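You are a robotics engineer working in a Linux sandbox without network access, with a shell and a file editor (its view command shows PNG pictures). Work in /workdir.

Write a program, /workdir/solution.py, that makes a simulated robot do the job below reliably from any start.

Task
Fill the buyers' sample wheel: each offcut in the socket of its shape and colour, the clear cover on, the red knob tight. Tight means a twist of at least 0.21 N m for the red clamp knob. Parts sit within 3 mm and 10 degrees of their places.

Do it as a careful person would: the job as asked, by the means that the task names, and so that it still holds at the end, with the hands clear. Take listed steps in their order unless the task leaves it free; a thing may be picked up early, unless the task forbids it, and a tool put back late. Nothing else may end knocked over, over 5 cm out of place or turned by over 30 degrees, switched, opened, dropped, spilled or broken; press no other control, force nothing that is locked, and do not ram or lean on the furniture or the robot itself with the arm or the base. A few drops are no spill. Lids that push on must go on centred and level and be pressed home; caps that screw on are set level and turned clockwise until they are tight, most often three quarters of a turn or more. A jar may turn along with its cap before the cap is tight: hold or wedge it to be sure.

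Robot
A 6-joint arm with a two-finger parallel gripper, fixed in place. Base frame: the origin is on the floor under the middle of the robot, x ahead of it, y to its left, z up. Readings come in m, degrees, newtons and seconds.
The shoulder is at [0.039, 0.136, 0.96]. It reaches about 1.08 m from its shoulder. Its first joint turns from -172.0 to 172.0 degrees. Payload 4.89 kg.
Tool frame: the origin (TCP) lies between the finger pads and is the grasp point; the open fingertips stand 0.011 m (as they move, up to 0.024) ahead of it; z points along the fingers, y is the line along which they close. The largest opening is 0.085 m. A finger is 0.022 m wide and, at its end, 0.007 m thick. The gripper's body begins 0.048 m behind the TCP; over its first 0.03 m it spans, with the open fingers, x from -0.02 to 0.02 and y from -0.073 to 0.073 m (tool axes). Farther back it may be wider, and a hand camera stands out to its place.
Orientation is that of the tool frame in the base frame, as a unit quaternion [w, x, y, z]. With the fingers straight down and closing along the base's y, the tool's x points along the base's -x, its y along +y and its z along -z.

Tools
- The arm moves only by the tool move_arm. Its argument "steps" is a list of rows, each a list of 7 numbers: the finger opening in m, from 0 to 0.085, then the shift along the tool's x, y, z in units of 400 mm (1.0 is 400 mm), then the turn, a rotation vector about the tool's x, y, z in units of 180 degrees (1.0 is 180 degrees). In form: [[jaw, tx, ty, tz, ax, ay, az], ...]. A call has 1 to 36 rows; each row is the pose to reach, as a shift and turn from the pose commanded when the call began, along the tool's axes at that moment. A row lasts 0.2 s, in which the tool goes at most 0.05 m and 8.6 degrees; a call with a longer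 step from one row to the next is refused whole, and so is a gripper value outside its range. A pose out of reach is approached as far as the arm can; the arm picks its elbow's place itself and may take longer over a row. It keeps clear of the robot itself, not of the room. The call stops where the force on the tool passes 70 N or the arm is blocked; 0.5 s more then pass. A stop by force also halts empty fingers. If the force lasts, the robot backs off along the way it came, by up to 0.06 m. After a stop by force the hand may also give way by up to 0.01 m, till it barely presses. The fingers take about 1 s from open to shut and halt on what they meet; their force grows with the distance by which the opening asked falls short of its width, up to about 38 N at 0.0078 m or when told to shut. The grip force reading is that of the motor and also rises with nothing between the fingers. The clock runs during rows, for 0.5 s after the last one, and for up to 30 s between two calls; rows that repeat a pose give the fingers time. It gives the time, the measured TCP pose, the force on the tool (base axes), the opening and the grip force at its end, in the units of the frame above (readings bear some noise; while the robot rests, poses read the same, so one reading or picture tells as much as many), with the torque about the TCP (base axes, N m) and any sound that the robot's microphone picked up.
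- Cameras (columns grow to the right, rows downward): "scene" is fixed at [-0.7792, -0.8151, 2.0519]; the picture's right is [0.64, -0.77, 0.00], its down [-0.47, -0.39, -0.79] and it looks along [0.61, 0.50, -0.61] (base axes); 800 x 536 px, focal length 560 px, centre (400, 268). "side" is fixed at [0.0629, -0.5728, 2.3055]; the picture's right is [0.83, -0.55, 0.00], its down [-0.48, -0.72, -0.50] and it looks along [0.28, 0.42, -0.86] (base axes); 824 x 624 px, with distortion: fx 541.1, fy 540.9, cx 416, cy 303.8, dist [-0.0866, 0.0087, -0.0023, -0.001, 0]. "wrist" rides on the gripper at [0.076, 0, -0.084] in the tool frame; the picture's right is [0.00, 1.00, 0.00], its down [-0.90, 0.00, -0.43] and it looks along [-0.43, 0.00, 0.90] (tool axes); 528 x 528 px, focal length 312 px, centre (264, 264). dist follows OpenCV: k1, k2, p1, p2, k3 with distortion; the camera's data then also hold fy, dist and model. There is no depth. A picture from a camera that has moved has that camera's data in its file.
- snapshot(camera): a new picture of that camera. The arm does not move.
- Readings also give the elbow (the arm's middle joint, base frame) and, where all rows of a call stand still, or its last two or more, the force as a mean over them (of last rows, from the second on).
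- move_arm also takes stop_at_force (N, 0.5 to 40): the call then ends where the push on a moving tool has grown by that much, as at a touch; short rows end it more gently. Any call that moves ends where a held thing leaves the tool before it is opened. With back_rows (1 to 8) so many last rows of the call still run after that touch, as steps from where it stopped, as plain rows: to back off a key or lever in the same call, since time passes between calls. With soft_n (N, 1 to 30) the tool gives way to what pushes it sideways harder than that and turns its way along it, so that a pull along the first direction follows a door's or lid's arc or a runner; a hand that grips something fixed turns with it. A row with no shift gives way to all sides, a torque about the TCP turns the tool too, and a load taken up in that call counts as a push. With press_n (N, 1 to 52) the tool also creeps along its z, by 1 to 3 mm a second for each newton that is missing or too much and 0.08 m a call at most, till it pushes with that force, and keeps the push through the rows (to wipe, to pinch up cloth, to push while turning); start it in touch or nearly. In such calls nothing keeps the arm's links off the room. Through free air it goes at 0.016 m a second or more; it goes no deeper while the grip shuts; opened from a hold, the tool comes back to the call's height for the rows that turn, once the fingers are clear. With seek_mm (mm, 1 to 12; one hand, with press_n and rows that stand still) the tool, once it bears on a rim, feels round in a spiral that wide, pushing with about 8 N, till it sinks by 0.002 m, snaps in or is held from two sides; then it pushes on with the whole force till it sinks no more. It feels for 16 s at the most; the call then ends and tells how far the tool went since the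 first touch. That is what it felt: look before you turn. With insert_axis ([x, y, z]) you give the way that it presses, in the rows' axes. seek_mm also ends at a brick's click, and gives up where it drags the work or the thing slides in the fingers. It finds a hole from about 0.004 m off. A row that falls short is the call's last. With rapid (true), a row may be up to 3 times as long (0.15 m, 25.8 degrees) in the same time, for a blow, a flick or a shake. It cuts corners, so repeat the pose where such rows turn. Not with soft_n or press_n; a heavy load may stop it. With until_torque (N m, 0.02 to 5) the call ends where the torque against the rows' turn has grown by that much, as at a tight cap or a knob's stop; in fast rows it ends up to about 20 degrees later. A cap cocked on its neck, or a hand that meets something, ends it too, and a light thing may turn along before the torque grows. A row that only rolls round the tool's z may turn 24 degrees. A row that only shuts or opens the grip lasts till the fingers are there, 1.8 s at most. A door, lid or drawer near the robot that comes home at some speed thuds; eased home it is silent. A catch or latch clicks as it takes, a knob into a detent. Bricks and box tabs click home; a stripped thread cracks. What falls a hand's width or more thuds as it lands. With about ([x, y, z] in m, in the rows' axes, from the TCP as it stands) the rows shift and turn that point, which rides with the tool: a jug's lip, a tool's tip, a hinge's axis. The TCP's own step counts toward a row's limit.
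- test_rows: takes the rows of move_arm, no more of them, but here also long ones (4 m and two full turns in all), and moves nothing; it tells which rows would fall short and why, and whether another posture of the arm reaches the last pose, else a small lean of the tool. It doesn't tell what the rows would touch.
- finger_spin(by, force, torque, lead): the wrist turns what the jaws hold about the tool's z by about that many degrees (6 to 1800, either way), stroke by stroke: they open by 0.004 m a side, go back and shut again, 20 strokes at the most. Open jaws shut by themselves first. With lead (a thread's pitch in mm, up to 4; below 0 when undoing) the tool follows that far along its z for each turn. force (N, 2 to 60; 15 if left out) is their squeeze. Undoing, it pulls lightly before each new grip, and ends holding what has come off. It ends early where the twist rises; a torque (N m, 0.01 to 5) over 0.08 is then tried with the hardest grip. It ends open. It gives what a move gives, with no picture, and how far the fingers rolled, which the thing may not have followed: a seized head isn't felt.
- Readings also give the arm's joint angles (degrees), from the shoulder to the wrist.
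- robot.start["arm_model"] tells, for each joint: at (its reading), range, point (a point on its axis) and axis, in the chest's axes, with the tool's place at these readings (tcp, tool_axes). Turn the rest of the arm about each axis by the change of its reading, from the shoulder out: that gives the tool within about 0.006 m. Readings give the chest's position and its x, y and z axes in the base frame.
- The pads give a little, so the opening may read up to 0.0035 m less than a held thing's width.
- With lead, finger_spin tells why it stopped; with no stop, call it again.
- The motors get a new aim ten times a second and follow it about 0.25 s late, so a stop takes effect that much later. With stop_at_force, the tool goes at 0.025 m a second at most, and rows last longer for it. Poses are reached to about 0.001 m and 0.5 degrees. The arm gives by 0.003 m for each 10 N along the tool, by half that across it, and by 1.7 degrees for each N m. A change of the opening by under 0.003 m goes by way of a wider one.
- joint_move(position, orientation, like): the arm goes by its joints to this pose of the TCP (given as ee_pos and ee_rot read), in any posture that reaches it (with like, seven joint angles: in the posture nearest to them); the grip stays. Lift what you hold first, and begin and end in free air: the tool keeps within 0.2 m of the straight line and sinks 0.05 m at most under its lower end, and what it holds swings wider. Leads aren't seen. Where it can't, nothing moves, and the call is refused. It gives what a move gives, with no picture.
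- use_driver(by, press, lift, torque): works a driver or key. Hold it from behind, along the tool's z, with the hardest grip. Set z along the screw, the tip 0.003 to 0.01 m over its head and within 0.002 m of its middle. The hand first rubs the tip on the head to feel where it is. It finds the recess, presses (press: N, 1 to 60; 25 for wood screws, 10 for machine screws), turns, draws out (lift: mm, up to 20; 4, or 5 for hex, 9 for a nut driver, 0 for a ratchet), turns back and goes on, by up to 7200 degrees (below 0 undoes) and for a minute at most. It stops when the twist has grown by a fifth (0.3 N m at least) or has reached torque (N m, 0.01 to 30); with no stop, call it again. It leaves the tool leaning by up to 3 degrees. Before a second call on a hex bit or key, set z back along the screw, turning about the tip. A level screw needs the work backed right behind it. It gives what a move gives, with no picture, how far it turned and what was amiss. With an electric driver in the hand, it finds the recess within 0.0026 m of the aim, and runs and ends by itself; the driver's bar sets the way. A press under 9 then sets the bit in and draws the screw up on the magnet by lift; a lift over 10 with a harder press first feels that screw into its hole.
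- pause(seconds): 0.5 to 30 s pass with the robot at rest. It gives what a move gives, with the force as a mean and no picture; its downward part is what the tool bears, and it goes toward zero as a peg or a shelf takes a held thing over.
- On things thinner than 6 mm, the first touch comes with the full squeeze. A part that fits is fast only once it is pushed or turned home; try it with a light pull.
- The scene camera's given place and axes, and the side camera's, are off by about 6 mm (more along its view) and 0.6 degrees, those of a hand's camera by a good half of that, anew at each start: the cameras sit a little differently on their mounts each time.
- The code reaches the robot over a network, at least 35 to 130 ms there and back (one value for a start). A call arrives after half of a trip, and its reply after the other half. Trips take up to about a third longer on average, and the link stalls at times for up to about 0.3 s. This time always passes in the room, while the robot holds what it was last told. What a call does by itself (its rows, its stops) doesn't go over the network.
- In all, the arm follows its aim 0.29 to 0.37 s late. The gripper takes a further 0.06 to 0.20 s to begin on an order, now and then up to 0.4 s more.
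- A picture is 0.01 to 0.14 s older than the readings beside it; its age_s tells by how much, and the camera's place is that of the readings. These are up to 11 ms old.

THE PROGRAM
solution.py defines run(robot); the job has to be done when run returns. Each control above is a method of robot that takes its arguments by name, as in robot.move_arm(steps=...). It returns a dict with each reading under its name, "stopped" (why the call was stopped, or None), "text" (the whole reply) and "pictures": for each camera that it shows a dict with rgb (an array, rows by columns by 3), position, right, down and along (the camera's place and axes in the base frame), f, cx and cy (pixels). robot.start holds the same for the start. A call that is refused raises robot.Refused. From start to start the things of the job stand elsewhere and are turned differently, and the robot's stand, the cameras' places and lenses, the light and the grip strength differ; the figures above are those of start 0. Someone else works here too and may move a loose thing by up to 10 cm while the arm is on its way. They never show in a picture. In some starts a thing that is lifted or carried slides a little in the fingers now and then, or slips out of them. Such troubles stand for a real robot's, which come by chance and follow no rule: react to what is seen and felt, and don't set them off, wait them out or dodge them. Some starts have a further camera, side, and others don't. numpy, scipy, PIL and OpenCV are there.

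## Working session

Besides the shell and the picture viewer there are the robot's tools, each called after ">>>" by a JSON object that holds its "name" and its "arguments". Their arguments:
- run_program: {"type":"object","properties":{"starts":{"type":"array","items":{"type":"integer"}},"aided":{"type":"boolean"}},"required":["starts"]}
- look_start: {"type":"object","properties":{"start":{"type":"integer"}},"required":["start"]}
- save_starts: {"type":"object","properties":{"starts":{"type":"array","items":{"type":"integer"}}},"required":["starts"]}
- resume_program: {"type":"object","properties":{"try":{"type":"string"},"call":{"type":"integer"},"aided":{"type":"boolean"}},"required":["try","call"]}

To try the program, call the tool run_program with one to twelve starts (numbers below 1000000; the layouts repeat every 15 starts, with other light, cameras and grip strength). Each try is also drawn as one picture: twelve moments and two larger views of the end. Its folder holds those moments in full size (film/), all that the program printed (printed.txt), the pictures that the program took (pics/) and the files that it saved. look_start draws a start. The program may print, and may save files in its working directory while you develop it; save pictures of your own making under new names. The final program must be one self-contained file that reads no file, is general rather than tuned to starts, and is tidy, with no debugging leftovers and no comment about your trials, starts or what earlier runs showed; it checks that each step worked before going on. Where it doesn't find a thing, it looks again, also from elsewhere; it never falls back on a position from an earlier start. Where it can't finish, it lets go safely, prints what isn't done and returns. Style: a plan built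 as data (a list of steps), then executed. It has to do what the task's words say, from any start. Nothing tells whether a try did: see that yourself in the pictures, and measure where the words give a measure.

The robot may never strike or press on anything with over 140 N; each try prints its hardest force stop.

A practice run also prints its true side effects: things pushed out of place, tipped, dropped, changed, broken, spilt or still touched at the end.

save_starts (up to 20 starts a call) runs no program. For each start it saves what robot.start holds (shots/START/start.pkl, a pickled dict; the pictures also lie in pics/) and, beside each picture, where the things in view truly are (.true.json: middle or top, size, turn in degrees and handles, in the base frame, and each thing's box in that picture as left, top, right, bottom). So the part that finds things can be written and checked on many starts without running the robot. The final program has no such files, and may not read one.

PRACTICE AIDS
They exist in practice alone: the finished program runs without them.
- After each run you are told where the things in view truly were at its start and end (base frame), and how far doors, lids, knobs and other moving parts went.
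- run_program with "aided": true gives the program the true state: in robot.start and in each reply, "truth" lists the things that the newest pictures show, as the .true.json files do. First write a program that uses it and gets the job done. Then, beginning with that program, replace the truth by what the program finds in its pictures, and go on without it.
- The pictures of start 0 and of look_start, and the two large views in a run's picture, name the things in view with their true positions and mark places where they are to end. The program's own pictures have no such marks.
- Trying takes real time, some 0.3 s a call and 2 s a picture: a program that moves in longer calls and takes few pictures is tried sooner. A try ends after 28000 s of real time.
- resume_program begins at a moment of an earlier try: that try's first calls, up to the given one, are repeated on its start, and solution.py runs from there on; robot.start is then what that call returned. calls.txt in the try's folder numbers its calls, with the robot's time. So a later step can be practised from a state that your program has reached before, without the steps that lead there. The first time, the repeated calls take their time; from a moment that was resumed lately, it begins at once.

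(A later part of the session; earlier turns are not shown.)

```bash
cd /workdir; cat dev/parts/70_job.py
```

```text
# ---------------------------------------------------------------------------- the job

def leaning_out(bearing, lean, spin):
    return turn(z=bearing) @ turn(y=-lean) @ turn(z=spin) @ DOWN


def overview(radius, bearing, height, lean, spin):
    """The tool pose that puts the camera at a radius, bearing and height from the arm's base."""
    axes = leaning_out(bearing, lean, spin)
    camera = apply(shift(*ARM_BASE[:2]) @ turn(z=bearing), [radius, 0, height])
    return shift(*camera - (axes @ NOMINAL_CAMERA)[:3, 3]) @ axes


SURVEYS = [
    [overview(0.47, bearing, 1.13, 0, 0) for bearing in (-52, -31, -10, 11)]
    + [overview(0.82, bearing, 1.14, 27, -172) for bearing in (11, -10, -31, -52)],
    [overview(0.76, bearing, 1.17, 32, -172) for bearing in (-62, -41, -20, 1, 22)]
    + [overview(0.42, bearing, 1.12, 0, 0) for bearing in (26, 2, -21, -42, -64)]]
ALL_ROUND = (-165, -90, 0, 90)              # spins of the hand that show a place from four sides
SEEN, SURELY_SEEN = 0.6, 0.8                # merits of a sighting
CONFIRMED = 0.65                            # merit of a match where a part is expected
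FOUND, CLEARLY_FOUND = 0.85, 1.05           # merits of a match that comes out of a search
NEARLY_HOME = 0.004


def around(pose, reach):
    return pose[:2, 3] + np.array([[-reach], [reach]])


def nearest_alike(part, pose, model):
    """The pose, turned by the part's symmetry to agree best with a model pose."""
    off = heading((inverse(model) @ pose)[:3, 0])
    return pose @ turn(z=(wrap(off, 360 / part.symmetry) if part.symmetry else 0) - off)


def stayed(now, before, distance):
    change = inverse(before) @ now
    return norm(change[:3, 3]) < distance and norm(rotation_vector(change)) < 12


class Job:
    """The skills that the plan is made of. Each checks its result and raises Trouble if it is amiss."""

    def __init__(self, robot):
        self.arm, self.bench = Arm(robot), Bench()
        self.held, self.grip = None, None
        self.misses = 0                     # grips that have failed since the last one that held
        self.troubled = None                # the trouble that has yet to be recovered from

    # ---- moving

    def carried(self):
        """The spheres of the hand and of the part in it, which may slide down on the way."""
        hand = hand_spheres(max(self.arm.jaw, self.arm.opening))
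        if not self.held:
            return hand
        slid = shift(*self.arm.tool[2, :3] * -0.01) @ self.grip.in_hand
        return np.vstack([hand, placed(slid, part_spheres(self.held))])

    def held_pose(self):
        return self.arm.tool @ self.grip.in_hand

    def check_hold(self):
        if self.held and self.arm.opening < self.grip.width - 0.005:
            self.arm.follow([self.arm.tool] * 3)
            if self.arm.opening < 0.007:
                part, self.held, self.misses = self.held, None, self.misses + 1
                self.bench.last_known[part] = self.held_pose()
                self.arm.line(shift(z=0.005) @ self.arm.tool)
                raise Slipped(f"the {part.name} left the fingers")

    def go(self, poses):
        stopped = self.arm.follow(poses)
        self.check_hold()
        if stopped:
            raise Trouble(f"the arm was {stopped}")

    def travel(self, goal):
        step = 0.025 if self.held else 0.045
        self.go(route(self.arm.tool, goal, self.carried(), self.bench.obstacles(), step))

    def slide(self, goal):
        self.go(between(self.arm.tool, goal, 0.02))

    def lower(self, goal, force=6):
        """Go down gently; returns whether something was touched."""
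        touched = self.arm.line(goal, 0.005, stop_at_force=force)
        self.check_hold()
        return bool(touched)

    def rise(self, height):
        goals = [shift(z=share * height) @ self.arm.tool for share in (1, 0.8, 0.6, 0.4, 0.2)]
        self.slide(next((goal for goal in goals if reachable(goal, 3)), self.arm.tool))

    # ---- looking

    def look_at(self, point, distance, spins):
        """Views of a point with the hand spun in several ways, each leaning no more than it must."""
        self.arm.jaw = OPEN
        views, obstacles = [], self.bench.obstacles()
        for spin in spins:
            for lean in range(12 if abs(spin) > 135 else 0, 45, 8):
                axes = leaning_out(heading(point - ARM_BASE), lean, spin)
                tool = shift(*point - apply(axes @ NOMINAL_CAMERA, [0, -0.13 * distance, distance])) @ axes
                if obstacles.room(tool, self.carried()) > 0.02:
                    self.travel(tool)
                    views.append(self.arm.snapshot())
                    break
        return views

    def look_at_wheel(self, spins):
        return self.look_at(apply(self.bench.wheel, [0, 0, WHEEL_TOP]), 0.26, spins)

    def survey(self, poses):
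        self.arm.jaw = OPEN
        views = []
        for pose in poses:
            self.travel(pose)
            views.append(self.arm.snapshot())
        return views

    def note_parts(self, views, corners, wanted=()):
        """Update the places of the loose parts that are seen standing."""
        bench = self.bench
        parts = [part for part in PARTS if part not in bench.fitted]
        for part, (pose, merit) in sightings(views, parts, corners, bench.trays, bench.is_free).items():
            if merit > (SEEN if part in wanted else SURELY_SEEN):
                bench.place(part, pose)

    def map_bench(self):
        """Find the wheel, calibrate the camera on it, and find the rest."""
        bench, views = self.bench, []
        for poses in SURVEYS:
            views += self.survey(poses)
            wheels, bench.trays, bench.leaflets, bench.bare_spots = find_furnishings(views)
            if bench.leaflets and any(self.calibrate(wheel) for wheel in wheels):
                _, bench.trays, bench.leaflets, bench.bare_spots = find_furnishings(views)
                self.note_parts(views, WORK_AREA, PARTS)
                return
        bench.wheel = None
        raise Trouble("the wheel or the leaflet behind it was not found")

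    def calibrate(self, wheel):
        self.bench.wheel = wheel
        views = self.look_at_wheel(ALL_ROUND)
        mount, wheel, support = fit_mount(views, wheel, self.arm.mount)
        if len(views) < 3 or support < 0.75:
            return False
        self.arm.mount, self.bench.wheel = mount, wheel
        return True

    def refit_wheel(self, views):
        """Refine the wheel's pose where enough of its labels show; returns the share that does."""
        wheel, support = fit_wheel(views, self.bench.wheel)
        if support > 0.45:
            self.bench.wheel = wheel
        return support

    def check_wheel(self):
        """Views of the wheel, which is found anew if it has been moved."""
        views = self.look_at_wheel((-165, 0))
        if self.refit_wheel(views) > 0.45:
            return views
        for wheel in find_furnishings(views + self.survey(SURVEYS[0]))[0]:
            before, self.bench.wheel = self.bench.wheel, wheel
            views = self.look_at_wheel(ALL_ROUND)
            wheel, support = fit_wheel(views, wheel, (10, 8, 5, 3, 2, 1.5))
            self.bench.wheel = wheel if support > 0.45 else before
            if support > 0.45:
                return views
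        raise Trouble("the wheel is not seen")

    def is_at(self, views, part, place):
        """Whether a part is seen at a place in the wheel's frame."""
        home = self.bench.wheel @ place
        fit = fit_standing(views, upper(part), home, (4, 3, 2, 1.5), (0.0007, 0.0007, 0.003))
        pose, merit = merit_of(views, upper(part), fit)
        return merit > CONFIRMED and stayed(pose, home, NEARLY_HOME)

    def search_near(self, part, place):
        """Look round a place for a part, and for any that it has upset; returns its best pose and merit."""
        bench, corners = self.bench, around(place, 0.2)
        views = self.look_at(np.r_[place[:2, 3], BENCH + 0.015], 0.28, ALL_ROUND)
        if not views:
            return place, 0
        if apart(place, bench.wheel @ socket_frame(part)) < 0.06:
            self.refit_wheel(views)
            if self.is_at(views, part, socket_frame(part)):
                bench.fitted[part] = socket_frame(part)
                return place, np.inf
        self.note_parts(views, corners)
        fits = [verify(views, part, bench.loose.pop(part))] if part in bench.loose else []
        for other, pose in list(bench.loose.items()):
            if apart(pose, place) < 0.12 and verify(views, other, pose)[1] < CONFIRMED:
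                del bench.loose[other]
                now, merit = find_fallen(views, other, corners, bench)
                bench.place(other, now if merit > FOUND else pose)
        return max([*fits, find_fallen(views, part, corners, bench)], key=lambda fit: fit[1])

    def likely_places(self, part):
        """A part's last known place, then the likeliest one in each of the surveys."""
        if part in self.bench.last_known:
            yield self.bench.last_known[part]
        for poses in SURVEYS[::-1]:
            views = self.survey(poses)
            self.note_parts(views, WORK_AREA)
            sighted = self.bench.loose.pop(part, None)
            yield find_fallen(views, part, WORK_AREA, self.bench)[0] if sighted is None else sighted

    def find_again(self, part):
        pose, merit = None, FOUND
        for place in self.likely_places(part):
            pose, merit = max((pose, merit), self.search_near(part, place), key=lambda fit: fit[1])
            if merit > CLEARLY_FOUND:
                break
        if pose is None:
            raise Trouble(f"the {part.name} was not found")
        if part not in self.bench.fitted:
            self.bench.place(part, pose)

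    # ---- picking up and putting down

    def choose_grip(self, part):
        """A grip that takes a part to its place, else one that takes it to where it can be gripped anew."""
        bench = self.bench
        pose, obstacles = bench.loose[part], bench.obstacles(without=part)
        homes, spots = alike(part, bench.wheel @ socket_frame(part)), bench.free_spots(part, pose)
        for grips, goal_cost in (
                (exact_grips(part) if tilt(pose) < 1 else [], lambda grip: best_of(homes, grip, obstacles)[0]),
                *((makeshift_grips(part, pose, count),
                   lambda grip: best_rest(part, grip, spots, bench.wheel, obstacles)[0]) for count in (5000, 30000))):
            grips = [replace(grip, cost=grip.cost + 20 * self.misses * RANDOM.random()) for grip in grips]
            if move := plan_move(part, pose, grips, goal_cost, obstacles):
                return move
        raise Trouble(f"there is no room to grip the {part.name}")

    def check_on(self, part, pose):
        """A fresh look at a part and its neighbours; returns its pose, or None if it is not seen."""
        bench, views = self.bench, [self.arm.snapshot()]
        self.note_parts(views, around(pose, 0.12), [part])
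        guesses = pose, nearest_alike(part, bench.loose.pop(part), pose)
        pose, merit = max((verify(views, part, guess) for guess in guesses), key=lambda fit: fit[1])
        return bench.place(part, pose) if merit > CONFIRMED else None

    def approach(self, part, grip, pose):
        """Bring the open fingers round a part; returns its pose, or None if they did not get there."""
        self.arm.jaw = grip.opening
        for stop in (hovering, lambda tool: shift(z=0.042) @ tool):
            self.travel(stop(grip.tool(pose)))
            pose, before = self.check_on(part, pose), pose
            if pose is None or not stayed(pose, before, 0.007):
                return None
        self.slide(shift(z=0.04) @ grip.tool(pose))
        touched = self.lower(grip.tool(pose), 4)
        above = self.arm.tool[2, 3] - grip.tool(pose)[2, 3]
        now, merit = verify([self.arm.snapshot()], part, pose)
        if above < 0.003 and merit > 0.5 and stayed(now, pose, 0.004):
            self.slide(shift(z=(above + 0.002) * touched) @ grip.tool(now))
            return now
        self.misses += 1
        del self.bench.loose[part]
        self.rise(LIFT)
        return None

    def pick(self, part):
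        """Grip a part and lift it; returns whether it is in the hand."""
        grip, pose = self.choose_grip(part)
        if (pose := self.approach(part, grip, pose)) is None:
            return False
        self.arm.set_jaw(0)
        del self.bench.loose[part]
        if (grip.width - 0.004 if grip.exact else 0.008) < self.arm.opening < grip.width + 0.003:
            view = self.arm.snapshot()
            x, _, z = (inverse(self.arm.tool) @ pose)[:3, 3] - grip.in_hand[:3, 3]
            in_hand, _ = squared(part, shift(x, 0, z) @ grip.in_hand, [0, 1, 0])
            self.held, self.grip = part, replace(grip, in_hand=fit_held(view, part, in_hand)[0])
        else:
            self.misses += 1
            self.arm.set_jaw(grip.opening)
        self.rise(LIFT)
        return bool(self.held)

    def look_in_hand(self, pitches=(0,)):
        view = self.arm.snapshot()
        rolls = range(-15, 16, 5) if self.held.symmetry and not self.grip.exact else (0,)
        self.grip.in_hand = find_held(view, self.held, self.grip.in_hand, pitches, rolls)
        return view

    def let_go(self):
        part, self.held, self.misses = self.held, None, 0
        self.bench.last_known[part] = self.held_pose()
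        self.arm.set_jaw(self.grip.width + 0.008)
        self.rise(LIFT)

    def set_down(self):
        """Stand the held part on the bare bench, or lay it there if this grip cannot stand it."""
        part, bench = self.held, self.bench
        spots = bench.free_spots(part, self.held_pose())
        self.look_in_hand()
        _, goal = best_rest(part, self.grip, spots, bench.wheel, bench.obstacles())
        if goal is not None:
            self.travel(self.grip.tool(shift(z=LIFT) @ goal))
            before = self.grip.in_hand
            self.look_in_hand(range(-30, 31, 3))
            if not stayed(self.grip.in_hand, before, 0.003):
                _, goal = best_rest(part, self.grip, spots, bench.wheel, bench.obstacles())
        if goal is None:
            raise Trouble(f"there is no room to put the {part.name} down")
        self.travel(self.grip.tool(shift(z=0.025) @ goal))
        self.lower(self.grip.tool(shift(z=-0.012) @ goal), 3)
        self.let_go()
        bench.place(part, settled(part, goal, BENCH))

    def insert(self, goal):
        """Lower the held part onto its goal in the wheel's frame, feeling for the hole at the rim."""
        part = self.held

        def tool_at(height):
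            return self.grip.tool(self.bench.wheel @ shift(z=height - part.seat) @ goal)

        def short_by():
            return self.held_pose()[2, 3] - BENCH - part.seat

        def is_down():
            if abs(short_by()) > 0.0025:
                self.look_in_hand()
            return short_by() < NEARLY_HOME

        as_gripped = self.grip.in_hand
        self.travel(tool_at(part.seat + LIFT))
        for height in (part.rim + 0.012, part.rim + 0.004, part.rim + 0.003):
            if self.refit_wheel([self.look_in_hand()]) < 0.15:
                raise Trouble("the wheel is not where it was")
            if not stayed(self.grip.in_hand, as_gripped, 0.008):
                raise Trouble(f"the {part.name} has slid too far in the fingers")
            self.lower(tool_at(height))
        for _ in range(3):
            self.lower(shift(z=-short_by() - 0.004) @ self.arm.tool)
            if is_down():
                return
            self.arm.call("move_arm", steps=[[0.0] * 7] * 5, press_n=10, seek_mm=4,
                          insert_axis=list(map(float, -self.arm.tool[2, :3])))
            self.check_hold()
            if is_down():
                return
        raise Trouble(f"the {part.name} stopped {short_by() * 1000:.0f} mm short of its seat")

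    # ---- the steps

    def fit(self, part):
        """Bring a part to its place on the wheel, by way of a new grip on the bench if need be."""
        bench = self.bench
        for _ in range(12):
            if part in bench.fitted:
                return
            if part not in bench.loose:
                self.find_again(part)
            elif self.pick(part):
                _, home = best_of(alike(part, bench.wheel @ socket_frame(part)), self.grip, bench.obstacles())
                if home is None or not self.grip.exact:
                    self.set_down()
                    continue
                self.insert(inverse(bench.wheel) @ home)
                self.let_go()
                if self.is_at([self.arm.snapshot()], part, socket_frame(part)):
                    bench.fitted[part] = socket_frame(part)
        raise Trouble(f"the {part.name} did not get to its place")

    def check_offcuts(self):
        views = self.check_wheel()
        for part in OFFCUTS:
            if not self.is_at(views, part, socket_frame(part)):
                self.bench.last_known[part] = self.bench.wheel @ self.bench.fitted.pop(part, socket_frame(part))
                self.fit(part)
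                views = self.check_wheel()

    def tighten(self):
        """Screw the knob down from straight above until the twist tells that it is tight."""
        self.fit(KNOB)
        bench, grip = self.bench, next(exact_grips(replace(KNOB, bare=0.005)))
        _, pose = best_of(alike(KNOB, bench.wheel @ bench.fitted[KNOB]), grip, bench.obstacles(without=KNOB),
                          lambda tool: [shift(z=0.025) @ tool])
        if pose is None:
            raise Trouble("the knob cannot be reached from above")
        self.arm.jaw = grip.opening
        self.travel(shift(z=0.025) @ grip.tool(pose))
        self.arm.snapshot()
        if self.lower(grip.tool(pose), 4):
            raise Trouble("the fingers met something on the way to the knob")
        self.arm.snapshot()
        self.slide(grip.tool(pose))
        for _ in range(8):
            stopped = self.arm.call("finger_spin", by=720, force=20, torque=TIGHTEN_TO, lead=THREAD_PITCH_MM)
            if stopped:
                break
        self.rise(0.04)
        if "torque asked for" not in (stopped or ""):
            raise Trouble(f"the knob did not get tight: {stopped or 'it kept turning'}")
        bench.fitted[KNOB] = shift(z=COVER.seat + COVER.height)
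        if not self.is_at([self.arm.snapshot(), *self.check_wheel()], KNOB, bench.fitted[KNOB]):
            raise Trouble("the knob is tight but not down on the cover")

    def get_clear(self):
        """Get the hand empty and into free air, whatever went before."""
        self.rise(np.clip(BENCH + 0.14 - self.arm.tool[2, 3], 0, 0.1))
        if self.held:
            self.set_down()

    def recover(self):
        """After trouble: empty the hand, and unless a part merely slipped, see that the wheel is in place."""
        trouble, self.troubled = self.troubled, None
        self.get_clear()
        if self.bench.wheel is not None and not isinstance(trouble, Slipped):
            self.check_wheel()

    def withdraw(self):
        self.arm.jaw = OPEN
        bearing = 0 if self.bench.wheel is None else heading(self.bench.wheel[:3, 3] - ARM_BASE)
        self.travel(overview(0.55, bearing, 1.13, 0, 0))


# ---------------------------------------------------------------------------- the plan

@dataclass
class Step:
    stage: int                              # a stage begins only when those before it are done
    goal: str
    skill: object
    arguments: tuple = ()


PLAN = [
    Step(0, "the wheel and the parts found", Job.map_bench),
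    *(Step(1, f"the {part.name} in its socket", Job.fit, (part,)) for part in OFFCUTS),
    Step(2, "all offcuts seen in their sockets", Job.check_offcuts),
    Step(3, "the clear cover on", Job.fit, (COVER,)),
    Step(4, "the red knob on the stud", Job.fit, (KNOB,)),
    Step(5, "the red knob tight", Job.tighten)]
ATTEMPTS, ROUNDS = 4, 2


def carry_out(job, step):
    for _ in range(ATTEMPTS):
        try:
            if job.troubled:
                job.recover()
            step.skill(job, *step.arguments)
            return True
        except Trouble as trouble:
            print(f"{step.goal}: {trouble}")
            job.troubled = trouble
    return False


def run(robot):
    job, left = Job(robot), list(PLAN)
    for stage in sorted({step.stage for step in PLAN}):
        for step in [step for step in PLAN if step.stage == stage] * ROUNDS:
            if step in left and carry_out(job, step):
                left.remove(step)
        if left and left[0].stage == stage:
            break
    carry_out(job, Step(0, "the hand empty and clear", Job.withdraw))
    print("not done: " + "; ".join(step.goal for step in left) if left else "done: the wheel is filled and clamped")
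```

```bash
cd /workdir; cat dev/parts/60_room.py dev/parts/55_fallen.py
```

```text
# ---------------------------------------------------------------------------- room to move

class Obstacles:
    """Convex prisms, each given as (pose, outline, height), on top of the bench."""

    def __init__(self, prisms):
        prisms = [(shift(z=BENCH - 1), rectangle(9, 9), 1), *prisms]
        self.frames = np.array([inverse(pose)[:3] for pose, _, _ in prisms])
        self.heights = np.array([[height] for _, _, height in prisms])
        walls = []
        for _, outline, _ in prisms:
            normals = unit(np.roll(outline, -1, 0) - outline)[:, ::-1] * [1, -1]
            walls.append(np.resize(np.c_[normals, -(normals * outline).sum(1)], (24, 3)))
        self.walls = np.array(walls)

    def clearance(self, spheres):
        """The smallest gap between any of the spheres and an obstacle."""
        local = self.frames[..., :3] @ spheres[:, :3].T + self.frames[..., 3:]
        beside = (self.walls[..., :2] @ local[:, :2] + self.walls[..., 2:]).max(1)
        beyond = np.maximum(-local[:, 2], local[:, 2] - self.heights)
        return (np.hypot(np.maximum(beside, 0), np.maximum(beyond, 0)) - spheres[:, 3]).min()

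    def room(self, tool, carried):
        """The clearance of the arm and of the spheres that ride on the tool; negative out of reach."""
        if not reachable(tool):
            return -1.0
        return self.clearance(np.vstack([placed(tool, carried), arm_spheres(tool)]))


def part_spheres(part):
    levels = np.linspace(0.002, part.height - 0.002, 4)
    centres = [block([0], [0], np.repeat(levels, 2)), *(round_outline(part.outline * 0.85, z, 0.006)[0] for z in levels)]
    centres += [round_outline(circle(radius, 36), 0.002, 0.007)[0] for radius in np.arange(part.flange, 0.02, -0.01)]
    return np.pad(np.vstack(centres), ((0, 0), (0, 1)), constant_values=0.002)


def route(start, goal, carried, obstacles, step):
    """The lowest and most direct way that keeps clear; it may rise, and draw in to turn the hand."""
    def aside(tool, rise, pull):
        outward = (tool[:3, 3] - ARM_BASE) * [1, 1, 0]
        return shift(*unit(outward) * -np.clip(norm(outward) - 0.5, 0, pull)) @ shift(z=rise) @ tool

    least = min(0.012, *(0.8 * max(obstacles.room(end, carried), 0.0005) for end in (start, goal)))
    detours = [(rise, pull) for rise in (0, 0.02, 0.05, 0.1, 0.2) for pull in (0, 0.05, 0.12, 0.25)]
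    for rise, pull in sorted(detours, key=lambda detour: 2 * detour[0] + detour[1]):
        level = max(start[2, 3], goal[2, 3]) + rise
        for rises in ([(0, 0)] if rise == 0 else []) + [(level - start[2, 3], level - goal[2, 3])]:
            stops = [start, aside(start, rises[0], pull), aside(goal, rises[1], pull), goal]
            legs = [leg for leg in zip(stops, stops[1:]) if not np.allclose(*leg)]
            if all(obstacles.room(pose, carried) >= least for leg in legs for pose in between(*leg, 0.01)):
                return [pose for leg in legs for pose in between(*leg, step)]
    raise Trouble("there is no clear way for the arm")


# ---------------------------------------------------------------------------- grips

LEANS = (0, 10, -10, 20, -20, 28, 36, 44)   # about the closing line; positive lifts the camera
PLAY = 0.011                                # opening beyond a part's width
LIFT = 0.066                                # takes a part well over those that stand about
HALF_PAD = 0.011


@dataclass
class Grip:
    in_hand: np.ndarray                     # the part in the tool frame
    width: float
    opening: float                          # of the fingers as they come down round the part
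    cost: float
    exact: bool                             # the pads square the part up, as is needed to insert it

    def tool(self, pose):
        return pose @ inverse(self.in_hand)


def exact_grips(part):
    """The ways to hold a standing part near its top; its symmetry adds none."""
    for lean, bearing, flip in product(LEANS, part.grips, (0, 180)[:1 + part.symmetry % 2]):
        outline = apply(turn(z=-bearing - flip), at_height(part.outline, 0))
        low, high = outline.min(0), outline.max(0)
        width, edge = high[1] - low[1], HALF_PAD * lean / 60
        tip = part.bare + (HALF_PAD - abs(edge)) * abs(np.sin(np.radians(lean)))
        tool = (turn(z=bearing + flip) @ shift(*(low + high)[:2] / 2, tip) @ DOWN @ turn(y=lean)
                @ shift(edge, 0, -fingertips_ahead(width)))
        yield Grip(inverse(tool), width, width + PLAY, max(lean, -1.5 * lean) + bearing / 7.5, True)


def makeshift_grips(part, pose, count):
    """Random grips with a level closing line that hold a part well enough to move it, however it lies."""
    rings = [round_outline(part.outline, z, 0.002)[0] for z in np.linspace(part.boss, part.height, 14)]
    middle = apply(pose, [*(part.outline.min(0) + part.outline.max(0)) / 2, part.height / 2])
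    surface = apply(pose, np.vstack(rings)) - middle
    bottom, top = surface[:, 2].min(), surface[:, 2].max()
    for _ in range(count):
        yaw = heading(pose[:3, 2]) + 90 * RANDOM.integers(4) if abs(pose[2, 2]) < 0.8 else RANDOM.uniform(0, 360)
        skew, lean, aside = RANDOM.normal(0, [12 * RANDOM.integers(2), 30, 0.005])
        gap = 0.002 + (top - bottom - 0.007) * RANDOM.random() ** 2 * (RANDOM.random() < 0.7)
        tip = bottom + gap + HALF_PAD * abs(np.sin(np.radians(lean)))
        pads = turn(z=yaw) @ shift(aside + tip * np.tan(np.radians(lean)), 0, tip) @ DOWN @ turn(y=lean)
        local = apply(inverse(pads), surface)
        pinched = local[(np.abs(local[:, 0]) < HALF_PAD - 0.001) & (local[:, 2] < -0.0015)]
        if abs(lean) > 60 or len(pinched) < 10:
            continue
        low, high = pinched[:, 1].min(), pinched[:, 1].max()
        unreached = np.ptp(local[:, 1]) - (high - low)
        patches = [pinched[np.abs(pinched[:, 1] - side) < 0.001][:, [0, 2]] for side in (low, high)]
        stagger = norm(np.maximum(0, np.maximum(patches[0].min(0) - patches[1].max(0),
                                                patches[1].min(0) - patches[0].max(0))))
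        if unreached > 0.002 or stagger > 0.4 * (high - low):
            continue
        play = RANDOM.choice([0.006, PLAY])
        tool = turn(z=skew) @ pads @ shift(0, (low + high) / 2, -fingertips_ahead(high - low))
        swept = np.abs(apply(inverse(tool), surface)[:, 1]).max()
        cost = (abs(skew) + 4000 * unreached + 1500 * (abs(aside) + stagger) + 3000 * (PLAY - play)
                + 0.2 / max(top - bottom - gap, 0.004) + 30 * gap / (top - bottom))
        yield Grip(inverse(shift(*middle) @ tool) @ pose, high - low, 2 * swept + play, cost, False)


def alike(part, pose):
    """The poses that a part's symmetry makes equal to this one."""
    return [pose @ turn(z=angle) for angle in np.arange(0, 360, 360 / (part.symmetry or 24))]


def hovering(tool):
    return shift(z=0.045) @ tool @ shift(z=-0.035)


def strain(tool):
    """How awkward a tool pose is for the arm."""
    joints = wrist_chain(tool)[0]
    return abs(joints[5]) / 40 + max(0, 30 - joints[2]) / 2 + 30 * (1 + tool[2, 2]) ** 2


def best_of(poses, grip, obstacles, above=lambda tool: [shift(z=LIFT) @ tool]):
    """Of several poses of a part, the one at which the hand has most ease, as (cost, pose)."""
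    hand, best = hand_spheres(grip.opening), (np.inf, None)
    options = [(strain(tool), tool, pose) for tool, pose in zip(grip.tool(np.array(poses)), poses)
               if tool[2, 2] < -0.3 and placed(tool, hand)[:, 2].min() > BENCH]
    for cost, tool, pose in sorted(options, key=lambda option: option[0]):
        if cost < best[0] - 1 and all(obstacles.room(on_way, hand) > 0.0012 for on_way in (tool, *above(tool))):
            cost += 4000 * max(0, 0.007 - obstacles.room(shift(z=0.005) @ tool, hand))
            best = min(best, (cost, pose), key=lambda option: option[0])
    return best


def propped(part, wheel):
    """The poses of a triangle with one end up on the wheel's edge, so that pads get under its corners."""
    slope = np.degrees(np.arcsin(WHEEL_TOP / (part.height - 0.007)))
    ramp = (shift(WHEEL_RADIUS, 0, WHEEL_TOP) @ turn(y=slope) @ shift(-0.007, 0, -part.outline[:, 1].min())
            @ turn(y=90) @ turn(z=90))
    return [wheel @ turn(z=bearing) @ pose for bearing in range(0, 360, 15)
            for way in (ramp, turned_over(part, ramp)) for pose in alike(part, way)]


def best_rest(part, grip, spots, wheel, obstacles):
    """How best to put a held part down for a new grip, standing or else lying, as (cost, pose)."""
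    places = [shift(*spot, BENCH) @ turn(z=yaw) for spot in spots for yaw in range(0, 360, 15)]
    ways_up = [np.eye(4), turned_over(part, np.eye(4))][:1 + (part in OFFCUTS)]
    standing = best_of([place @ way for place in places for way in ways_up], grip, obstacles)
    if standing[1] is not None or part.flange:
        return standing
    lying = turn(y=-90) @ turn(z=-heading(-grip.in_hand[2, :2])) @ shift(z=-part.height / 2)
    lying = shift(z=-corners_of(part, lying)[:, 2].min()) @ lying
    poses = propped(part, wheel) if part.symmetry == 3 else [place @ lying for place in places]
    cost, pose = best_of(poses, grip, obstacles)
    return cost + 30, pose


def plan_move(part, pose, grips, goal_cost, obstacles):
    """The best grip on a part, counting in goal_cost(grip) for putting it down, and the pose to grip at."""
    best = np.inf, None
    for grip in sorted(grips, key=lambda grip: grip.cost):
        if grip.cost < best[0]:
            cost, pick = best_of(alike(part, pose) if grip.exact else [pose], grip, obstacles,
                                 lambda tool: [*(shift(z=z) @ tool for z in (LIFT, 0.015, 0.03)), hovering(tool)])
            if grip.cost + cost < best[0]:
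                best = min(best, (grip.cost + cost + goal_cost(grip), (grip, pick)), key=lambda option: option[0])
    return best[1]


class Bench:
    """What is known of the things on the bench."""

    def __init__(self):
        self.wheel, self.trays, self.leaflets, self.bare_spots = None, [], [], []
        self.loose, self.last_known = {}, {}    # part: pose
        self.fitted = {}                        # part: pose in the wheel's frame

    def place(self, part, pose):
        self.loose[part] = self.last_known[part] = pose
        return pose

    def floors(self):
        """The prisms on which a part can stand."""
        return [(self.wheel, circle(WHEEL_RADIUS, 24), WHEEL_TOP),
                *((tray, rectangle(*TRAY_SIZE), TRAY_FLOOR) for tray in self.trays)]

    def rims(self):
        prisms = [(self.wheel @ socket_frame(part), grown(part.outline, COLLAR_WALL), COLLAR_TOP - WHEEL_TOP)
                  for part in OFFCUTS]
        for tray in self.trays:
            for bearing in range(0, 360, 90):
                depth, width = TRAY_SIZE[::-1] if bearing % 180 else TRAY_SIZE
                prisms.append((tray @ turn(z=bearing) @ shift(depth / 2 - 0.002), rectangle(0.014, width), TRAY_RIM))
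        return prisms

    def uprights(self, without=None):
        """The prisms of the post, the leaflet and the parts."""
        prisms = [(self.wheel, circle(0.009, 8), SHOULDER_TOP), (self.wheel, circle(0.0045, 8), STUD_TOP)]
        gable = np.array([[-LEAFLET_DEPTH / 2 - 0.004, 0], [LEAFLET_DEPTH / 2, 0], [0, LEAFLET_HEIGHT + 0.015]])
        for leaflet in self.leaflets:
            prisms.append((leaflet @ shift(y=LEAFLET_WIDTH / 2 + 0.01) @ turn(x=90), gable, LEAFLET_WIDTH + 0.02))
        poses = self.loose | {part: self.wheel @ pose for part, pose in self.fitted.items()}
        for part, pose in poses.items():
            if part is not without:
                prisms.append((pose, part.outline, part.height))
                if part.flange:
                    prisms.append((pose, circle(part.flange, 24), 0.004))
        return prisms

    def obstacles(self, without=None):
        return Obstacles([] if self.wheel is None else self.floors() + self.rims() + self.uprights(without))

    def reliefs(self, patch):
        """Heights over the bench: of the floors, of everything, and of what no part can sink into."""
        floors, rims, uprights = (patch.relief(prisms) for prisms in (self.floors(), self.rims(), self.uprights()))
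        solid = np.maximum(floors, uprights)
        return floors, cv2.dilate(np.maximum(solid, rims), np.ones((3, 3))), cv2.erode(solid, np.ones((4, 4)))

    def free_spots(self, part, near):
        """Some places on the bare bench near a pose, in easy reach and with room all round."""
        spots = self.bare_spots[np.abs(norm(self.bare_spots - ARM_BASE[:2]) - 0.63) < 0.15]
        obstacles = self.obstacles(without=part)
        ring = np.vstack([circle(radius, 36) for radius in np.arange(0.04 + part.flange, 0, -0.03)])
        spheres = np.c_[at_height(ring, BENCH + 0.021), np.full(len(ring), 0.02)]
        free = (spot for spot in spots[np.argsort(norm(spots - near[:2, 3]))]
                if obstacles.clearance(placed(shift(*spot), spheres)) > 0)
        return list(islice(free, 0, 30, 10))

    def is_free(self, xy):
        """Which places are taken by neither the wheel nor the leaflet."""
        free = norm(xy - self.wheel[:2, 3]) > WHEEL_RADIUS
        for leaflet in self.leaflets:
            local = (xy - leaflet[:2, 3]) @ leaflet[:2, :2]
            free &= (local[..., 0] < -LEAFLET_DEPTH / 2) | (np.abs(local[..., 1]) > LEAFLET_WIDTH / 2)
        return free


# ---------------------------------------------------------------------------- parts that have slid or fallen

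RANDOM = np.random.default_rng(0)


def match(views, part, poses, blur):
    """How well a part at each of many poses agrees with the views, in its edges and its colour."""
    thin = 1 + int(blur)
    points, directions = (np.float32(values[::thin].T) for values in wireframe(part)[1:3])
    ring = round_outline(part.outline * 0.6, 0, 0.008)[0]
    core = np.float32(np.vstack([ring + [0, 0, z] for z in np.linspace(part.sunk, part.height, 9)[1::3]]).T)
    edges, colour = np.zeros((2, 3, len(poses)))
    for view in views:
        relative = np.float32(inverse(view.camera) @ poses)
        axes, origin = relative[:, :3, :3], relative[:, :3, 3:]
        seen = visible_edges(part, -(axes * origin).sum(1), thin)
        spots, along = (values.swapaxes(1, 2)[seen] for values in (axes @ points + origin, axes @ directions))
        u, v = (along[:, :2] * spots[:, 2:] - spots[:, :2] * along[:, 2:]).T
        cosine, sine, free = sample(view.edge_field(blur), view.pixels(spots)).T
        agreement = (cosine * (u * u - v * v) + sine * 2 * u * v) / (u * u + v * v + 1e-4)
        edges += [np.bincount(seen.nonzero()[0], weights, len(poses)) for weights in (agreement, free, None)]
        like = sample(view.likeness(part), view.pixels((axes @ core + origin).swapaxes(1, 2))).mean(1)
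        colour += [*like.T, np.ones(len(poses))]
    least = min(0.4, 1.6 / len(views))
    edges, colour = (total / np.maximum(shown, least * count) for total, shown, count in (edges, colour))
    return edges + 0.6 * (colour - 0.7)


def merit_of(views, part, fit):
    """A fit's pose and its merit, which is above 1 for a clear match."""
    pose, support = fit
    return pose, match(views, part, pose[None], 0.6)[0] + 0.4 * support


def verify(views, part, pose):
    """A part's pose refined where it is expected, and the merit of that."""
    return merit_of(views, part, fit_standing(views, part, pose, (4, 3, 2, 1.5)))


def nudges(parameters):
    """Many pose changes, each from three shifts and three turns."""
    poses = np.tile(np.eye(4), (len(parameters), 1, 1))
    poses[:, :3, :3] = Rotation.from_rotvec(parameters[:, 3:], degrees=True).as_matrix()
    poses[:, :3, 3] = parameters[:, :3]
    return poses


def evolve(poses, merit, freedoms, keep):
    """Improve the best of many poses by random steps along the freedoms, in ever finer rounds."""
    merits = np.concatenate([merit(batch, 2.0) for batch in np.array_split(poses, len(poses) // 5000 + 1)])
    for blur, scale in ((2.0, 1), (2.0, 0.8), (1.2, 0.7), (1.2, 0.5), (1.2, 0.4), (0.6, 0.3), (0.6, 0.2)):
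        poses = poses[np.argsort(-merits)[:keep]]
        steps = RANDOM.normal(0, scale, (keep, 40, len(freedoms))) @ freedoms
        steps[:, 0] = 0
        trials = np.repeat(poses, 40, 0) @ nudges(steps.reshape(-1, 6))
        merits = merit(trials, blur).reshape(keep, 40)
        poses, merits = trials[40 * np.arange(keep) + merits.argmax(1)], merits.max(1)
        keep = int(keep * 0.53) + 1
    return poses[np.argsort(-merits)]


def find_held(view, part, in_hand, pitches=(0,), rolls=(0,)):
    """A held part's pose in the tool frame; it may have slid down, pitched about the pads, or rolled."""
    fits = [(fit_held(view, part, in_hand), 0)]
    if len(rolls) > 1 or match([view], upper(part), (view.tool @ fits[0][0][0])[None], 0.6)[0] < 0.65:
        slides, pitches = np.array(list(product(np.arange(-0.003, 0.023, 0.0007), pitches))).T
        moves = nudges(np.c_[np.outer(slides, -view.tool[2, :3] * [1, 0, 1]), np.outer(pitches, [0, 1, 0])])
        poses = np.vstack([PAD @ moves @ inverse(PAD) @ in_hand @ turn(z=roll) for roll in rolls])
        doubts = np.tile(0.08 + 0.01 * np.abs(pitches), len(rolls))
        best = np.argsort(doubts - match([view], part, view.tool @ poses, 0.6))[:4]
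        fits += [(fit_held(view, part, pose), doubt) for pose, doubt in zip(poses[best], doubts[best])]
    merits = [merit_of([view], part, (view.tool @ pose, support))[1] - doubt for (pose, support), doubt in fits]
    return fits[np.argmax(merits)][0][0]


def resting_turns(part):
    """The orientations in which a part is likely to come to rest, apart from their heading."""
    if part.flange:
        return [np.eye(4)]
    normals = wireframe(part)[0][:2] if len(part.outline) < 8 else [(0, 1), (0, -1)]
    return [np.eye(4), turn(x=180), *(turn(x=90) @ turn(z=-90 - heading(normal)) for normal in normals)]


def turned_over(part, pose):
    return pose @ shift(z=part.height) @ turn(y=180)


def corners_of(part, pose):
    return apply(pose, np.vstack([at_height(part.outline, 0), at_height(part.outline, part.height)]))


def squared(part, pose, direction):
    """The pose turned about the part's middle till its axis is along or across a direction, and by how much."""
    off = wrap(np.degrees(np.arccos(np.clip(pose[:3, 2] @ direction, -1, 1))), 90)
    middle = shift(*apply(pose, [0, 0, part.height / 2]))
    return middle @ turn(*unit(cross(pose[:3, 2], direction)) * off) @ inverse(middle) @ pose, abs(off)


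def settled(part, pose, floor):
    """The pose made to stand or lie exactly on the floor, if it nearly does; an offcut's top is up."""
    if part in OFFCUTS and tilt(pose) > 90:
        pose = turned_over(part, pose)
    level, off = squared(part, pose, [0, 0, 1])
    gap = corners_of(part, level)[:, 2].min() - floor
    return shift(z=-gap) @ level if off < 7 and abs(gap) < 0.003 else pose


def find_fallen(views, part, corners, bench):
    """The best pose of a part within the corners, standing, lying or leaning, and its merit."""
    patch, middle, count = Patch(corners, 0.002), shift(z=part.height / 2), 60000
    floors, tops, solid = bench.reliefs(patch)
    hull = apply(inverse(middle), part_spheres(part)[::2, :3]).T

    def under(relief, xy):
        return BENCH + sample(relief, (xy - corners[0])[..., ::-1] / patch.cell)

    def lift(relief, poses):
        """How far each pose must rise to rest on a relief."""
        points = (poses[:, :3, :3] @ hull + poses[:, :3, 3:]).swapaxes(1, 2)
        return (under(relief, points[..., :2]) - points[..., 2]).max(1)

    def misfit(poses):
        return 30 * (np.maximum(lift(solid, poses), 0) + np.maximum(-lift(tops, poses) - 0.004, 0))

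    chance = 1e-9
    for height in (floors + 0.01, floors + 0.02, tops + 0.012):
        like = sum(patch.laid(view, view.likeness(part), BENCH + height)[0] for view in views)
        like = cv2.blur(like[..., 0] / np.maximum(like[..., 1], 1.5), (5, 5))
        chance = np.maximum(chance, np.float64(like) ** 6 * (solid < height))
    places = RANDOM.choice(patch.xy.reshape(-1, 2), count, p=chance.ravel() / chance.sum())
    headings = RANDOM.random((count, 1)) * [0, 0, 360]
    leans = RANDOM.normal(0, [0, 0, 0, 15, 15, 0], (count, 6)) * (RANDOM.random((count, 1)) < 0.4)
    poses = nudges(np.c_[at_height(places, BENCH), headings]) @ nudges(leans) @ RANDOM.choice(resting_turns(part), count)
    poses[0::2, 2, 3] += lift(solid, poses[0::2])
    poses[1::2, 2, 3] += lift(cv2.erode(tops, np.ones((5, 5))), poses[1::2])
    poses = evolve(poses, lambda poses, blur: match(views, part, poses @ inverse(middle), blur) - misfit(poses),
                   np.diag([0.002, 0.002, 0.002, 7, 7, 12 * bool(part.symmetry)]), 400)
    fits = [merit_of(views, part, fit_fallen(views, part, pose @ inverse(middle), (3, 2, 1.5))) for pose in poses]
    pose, _ = max(fits, key=lambda fit: fit[1] - misfit(fit[0][None] @ middle)[0])
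    pose, merit = verify(views, part, settled(part, pose, under(floors, (pose @ middle)[:2, 3])))
    return pose, merit - misfit(pose[None] @ middle)[0]
```

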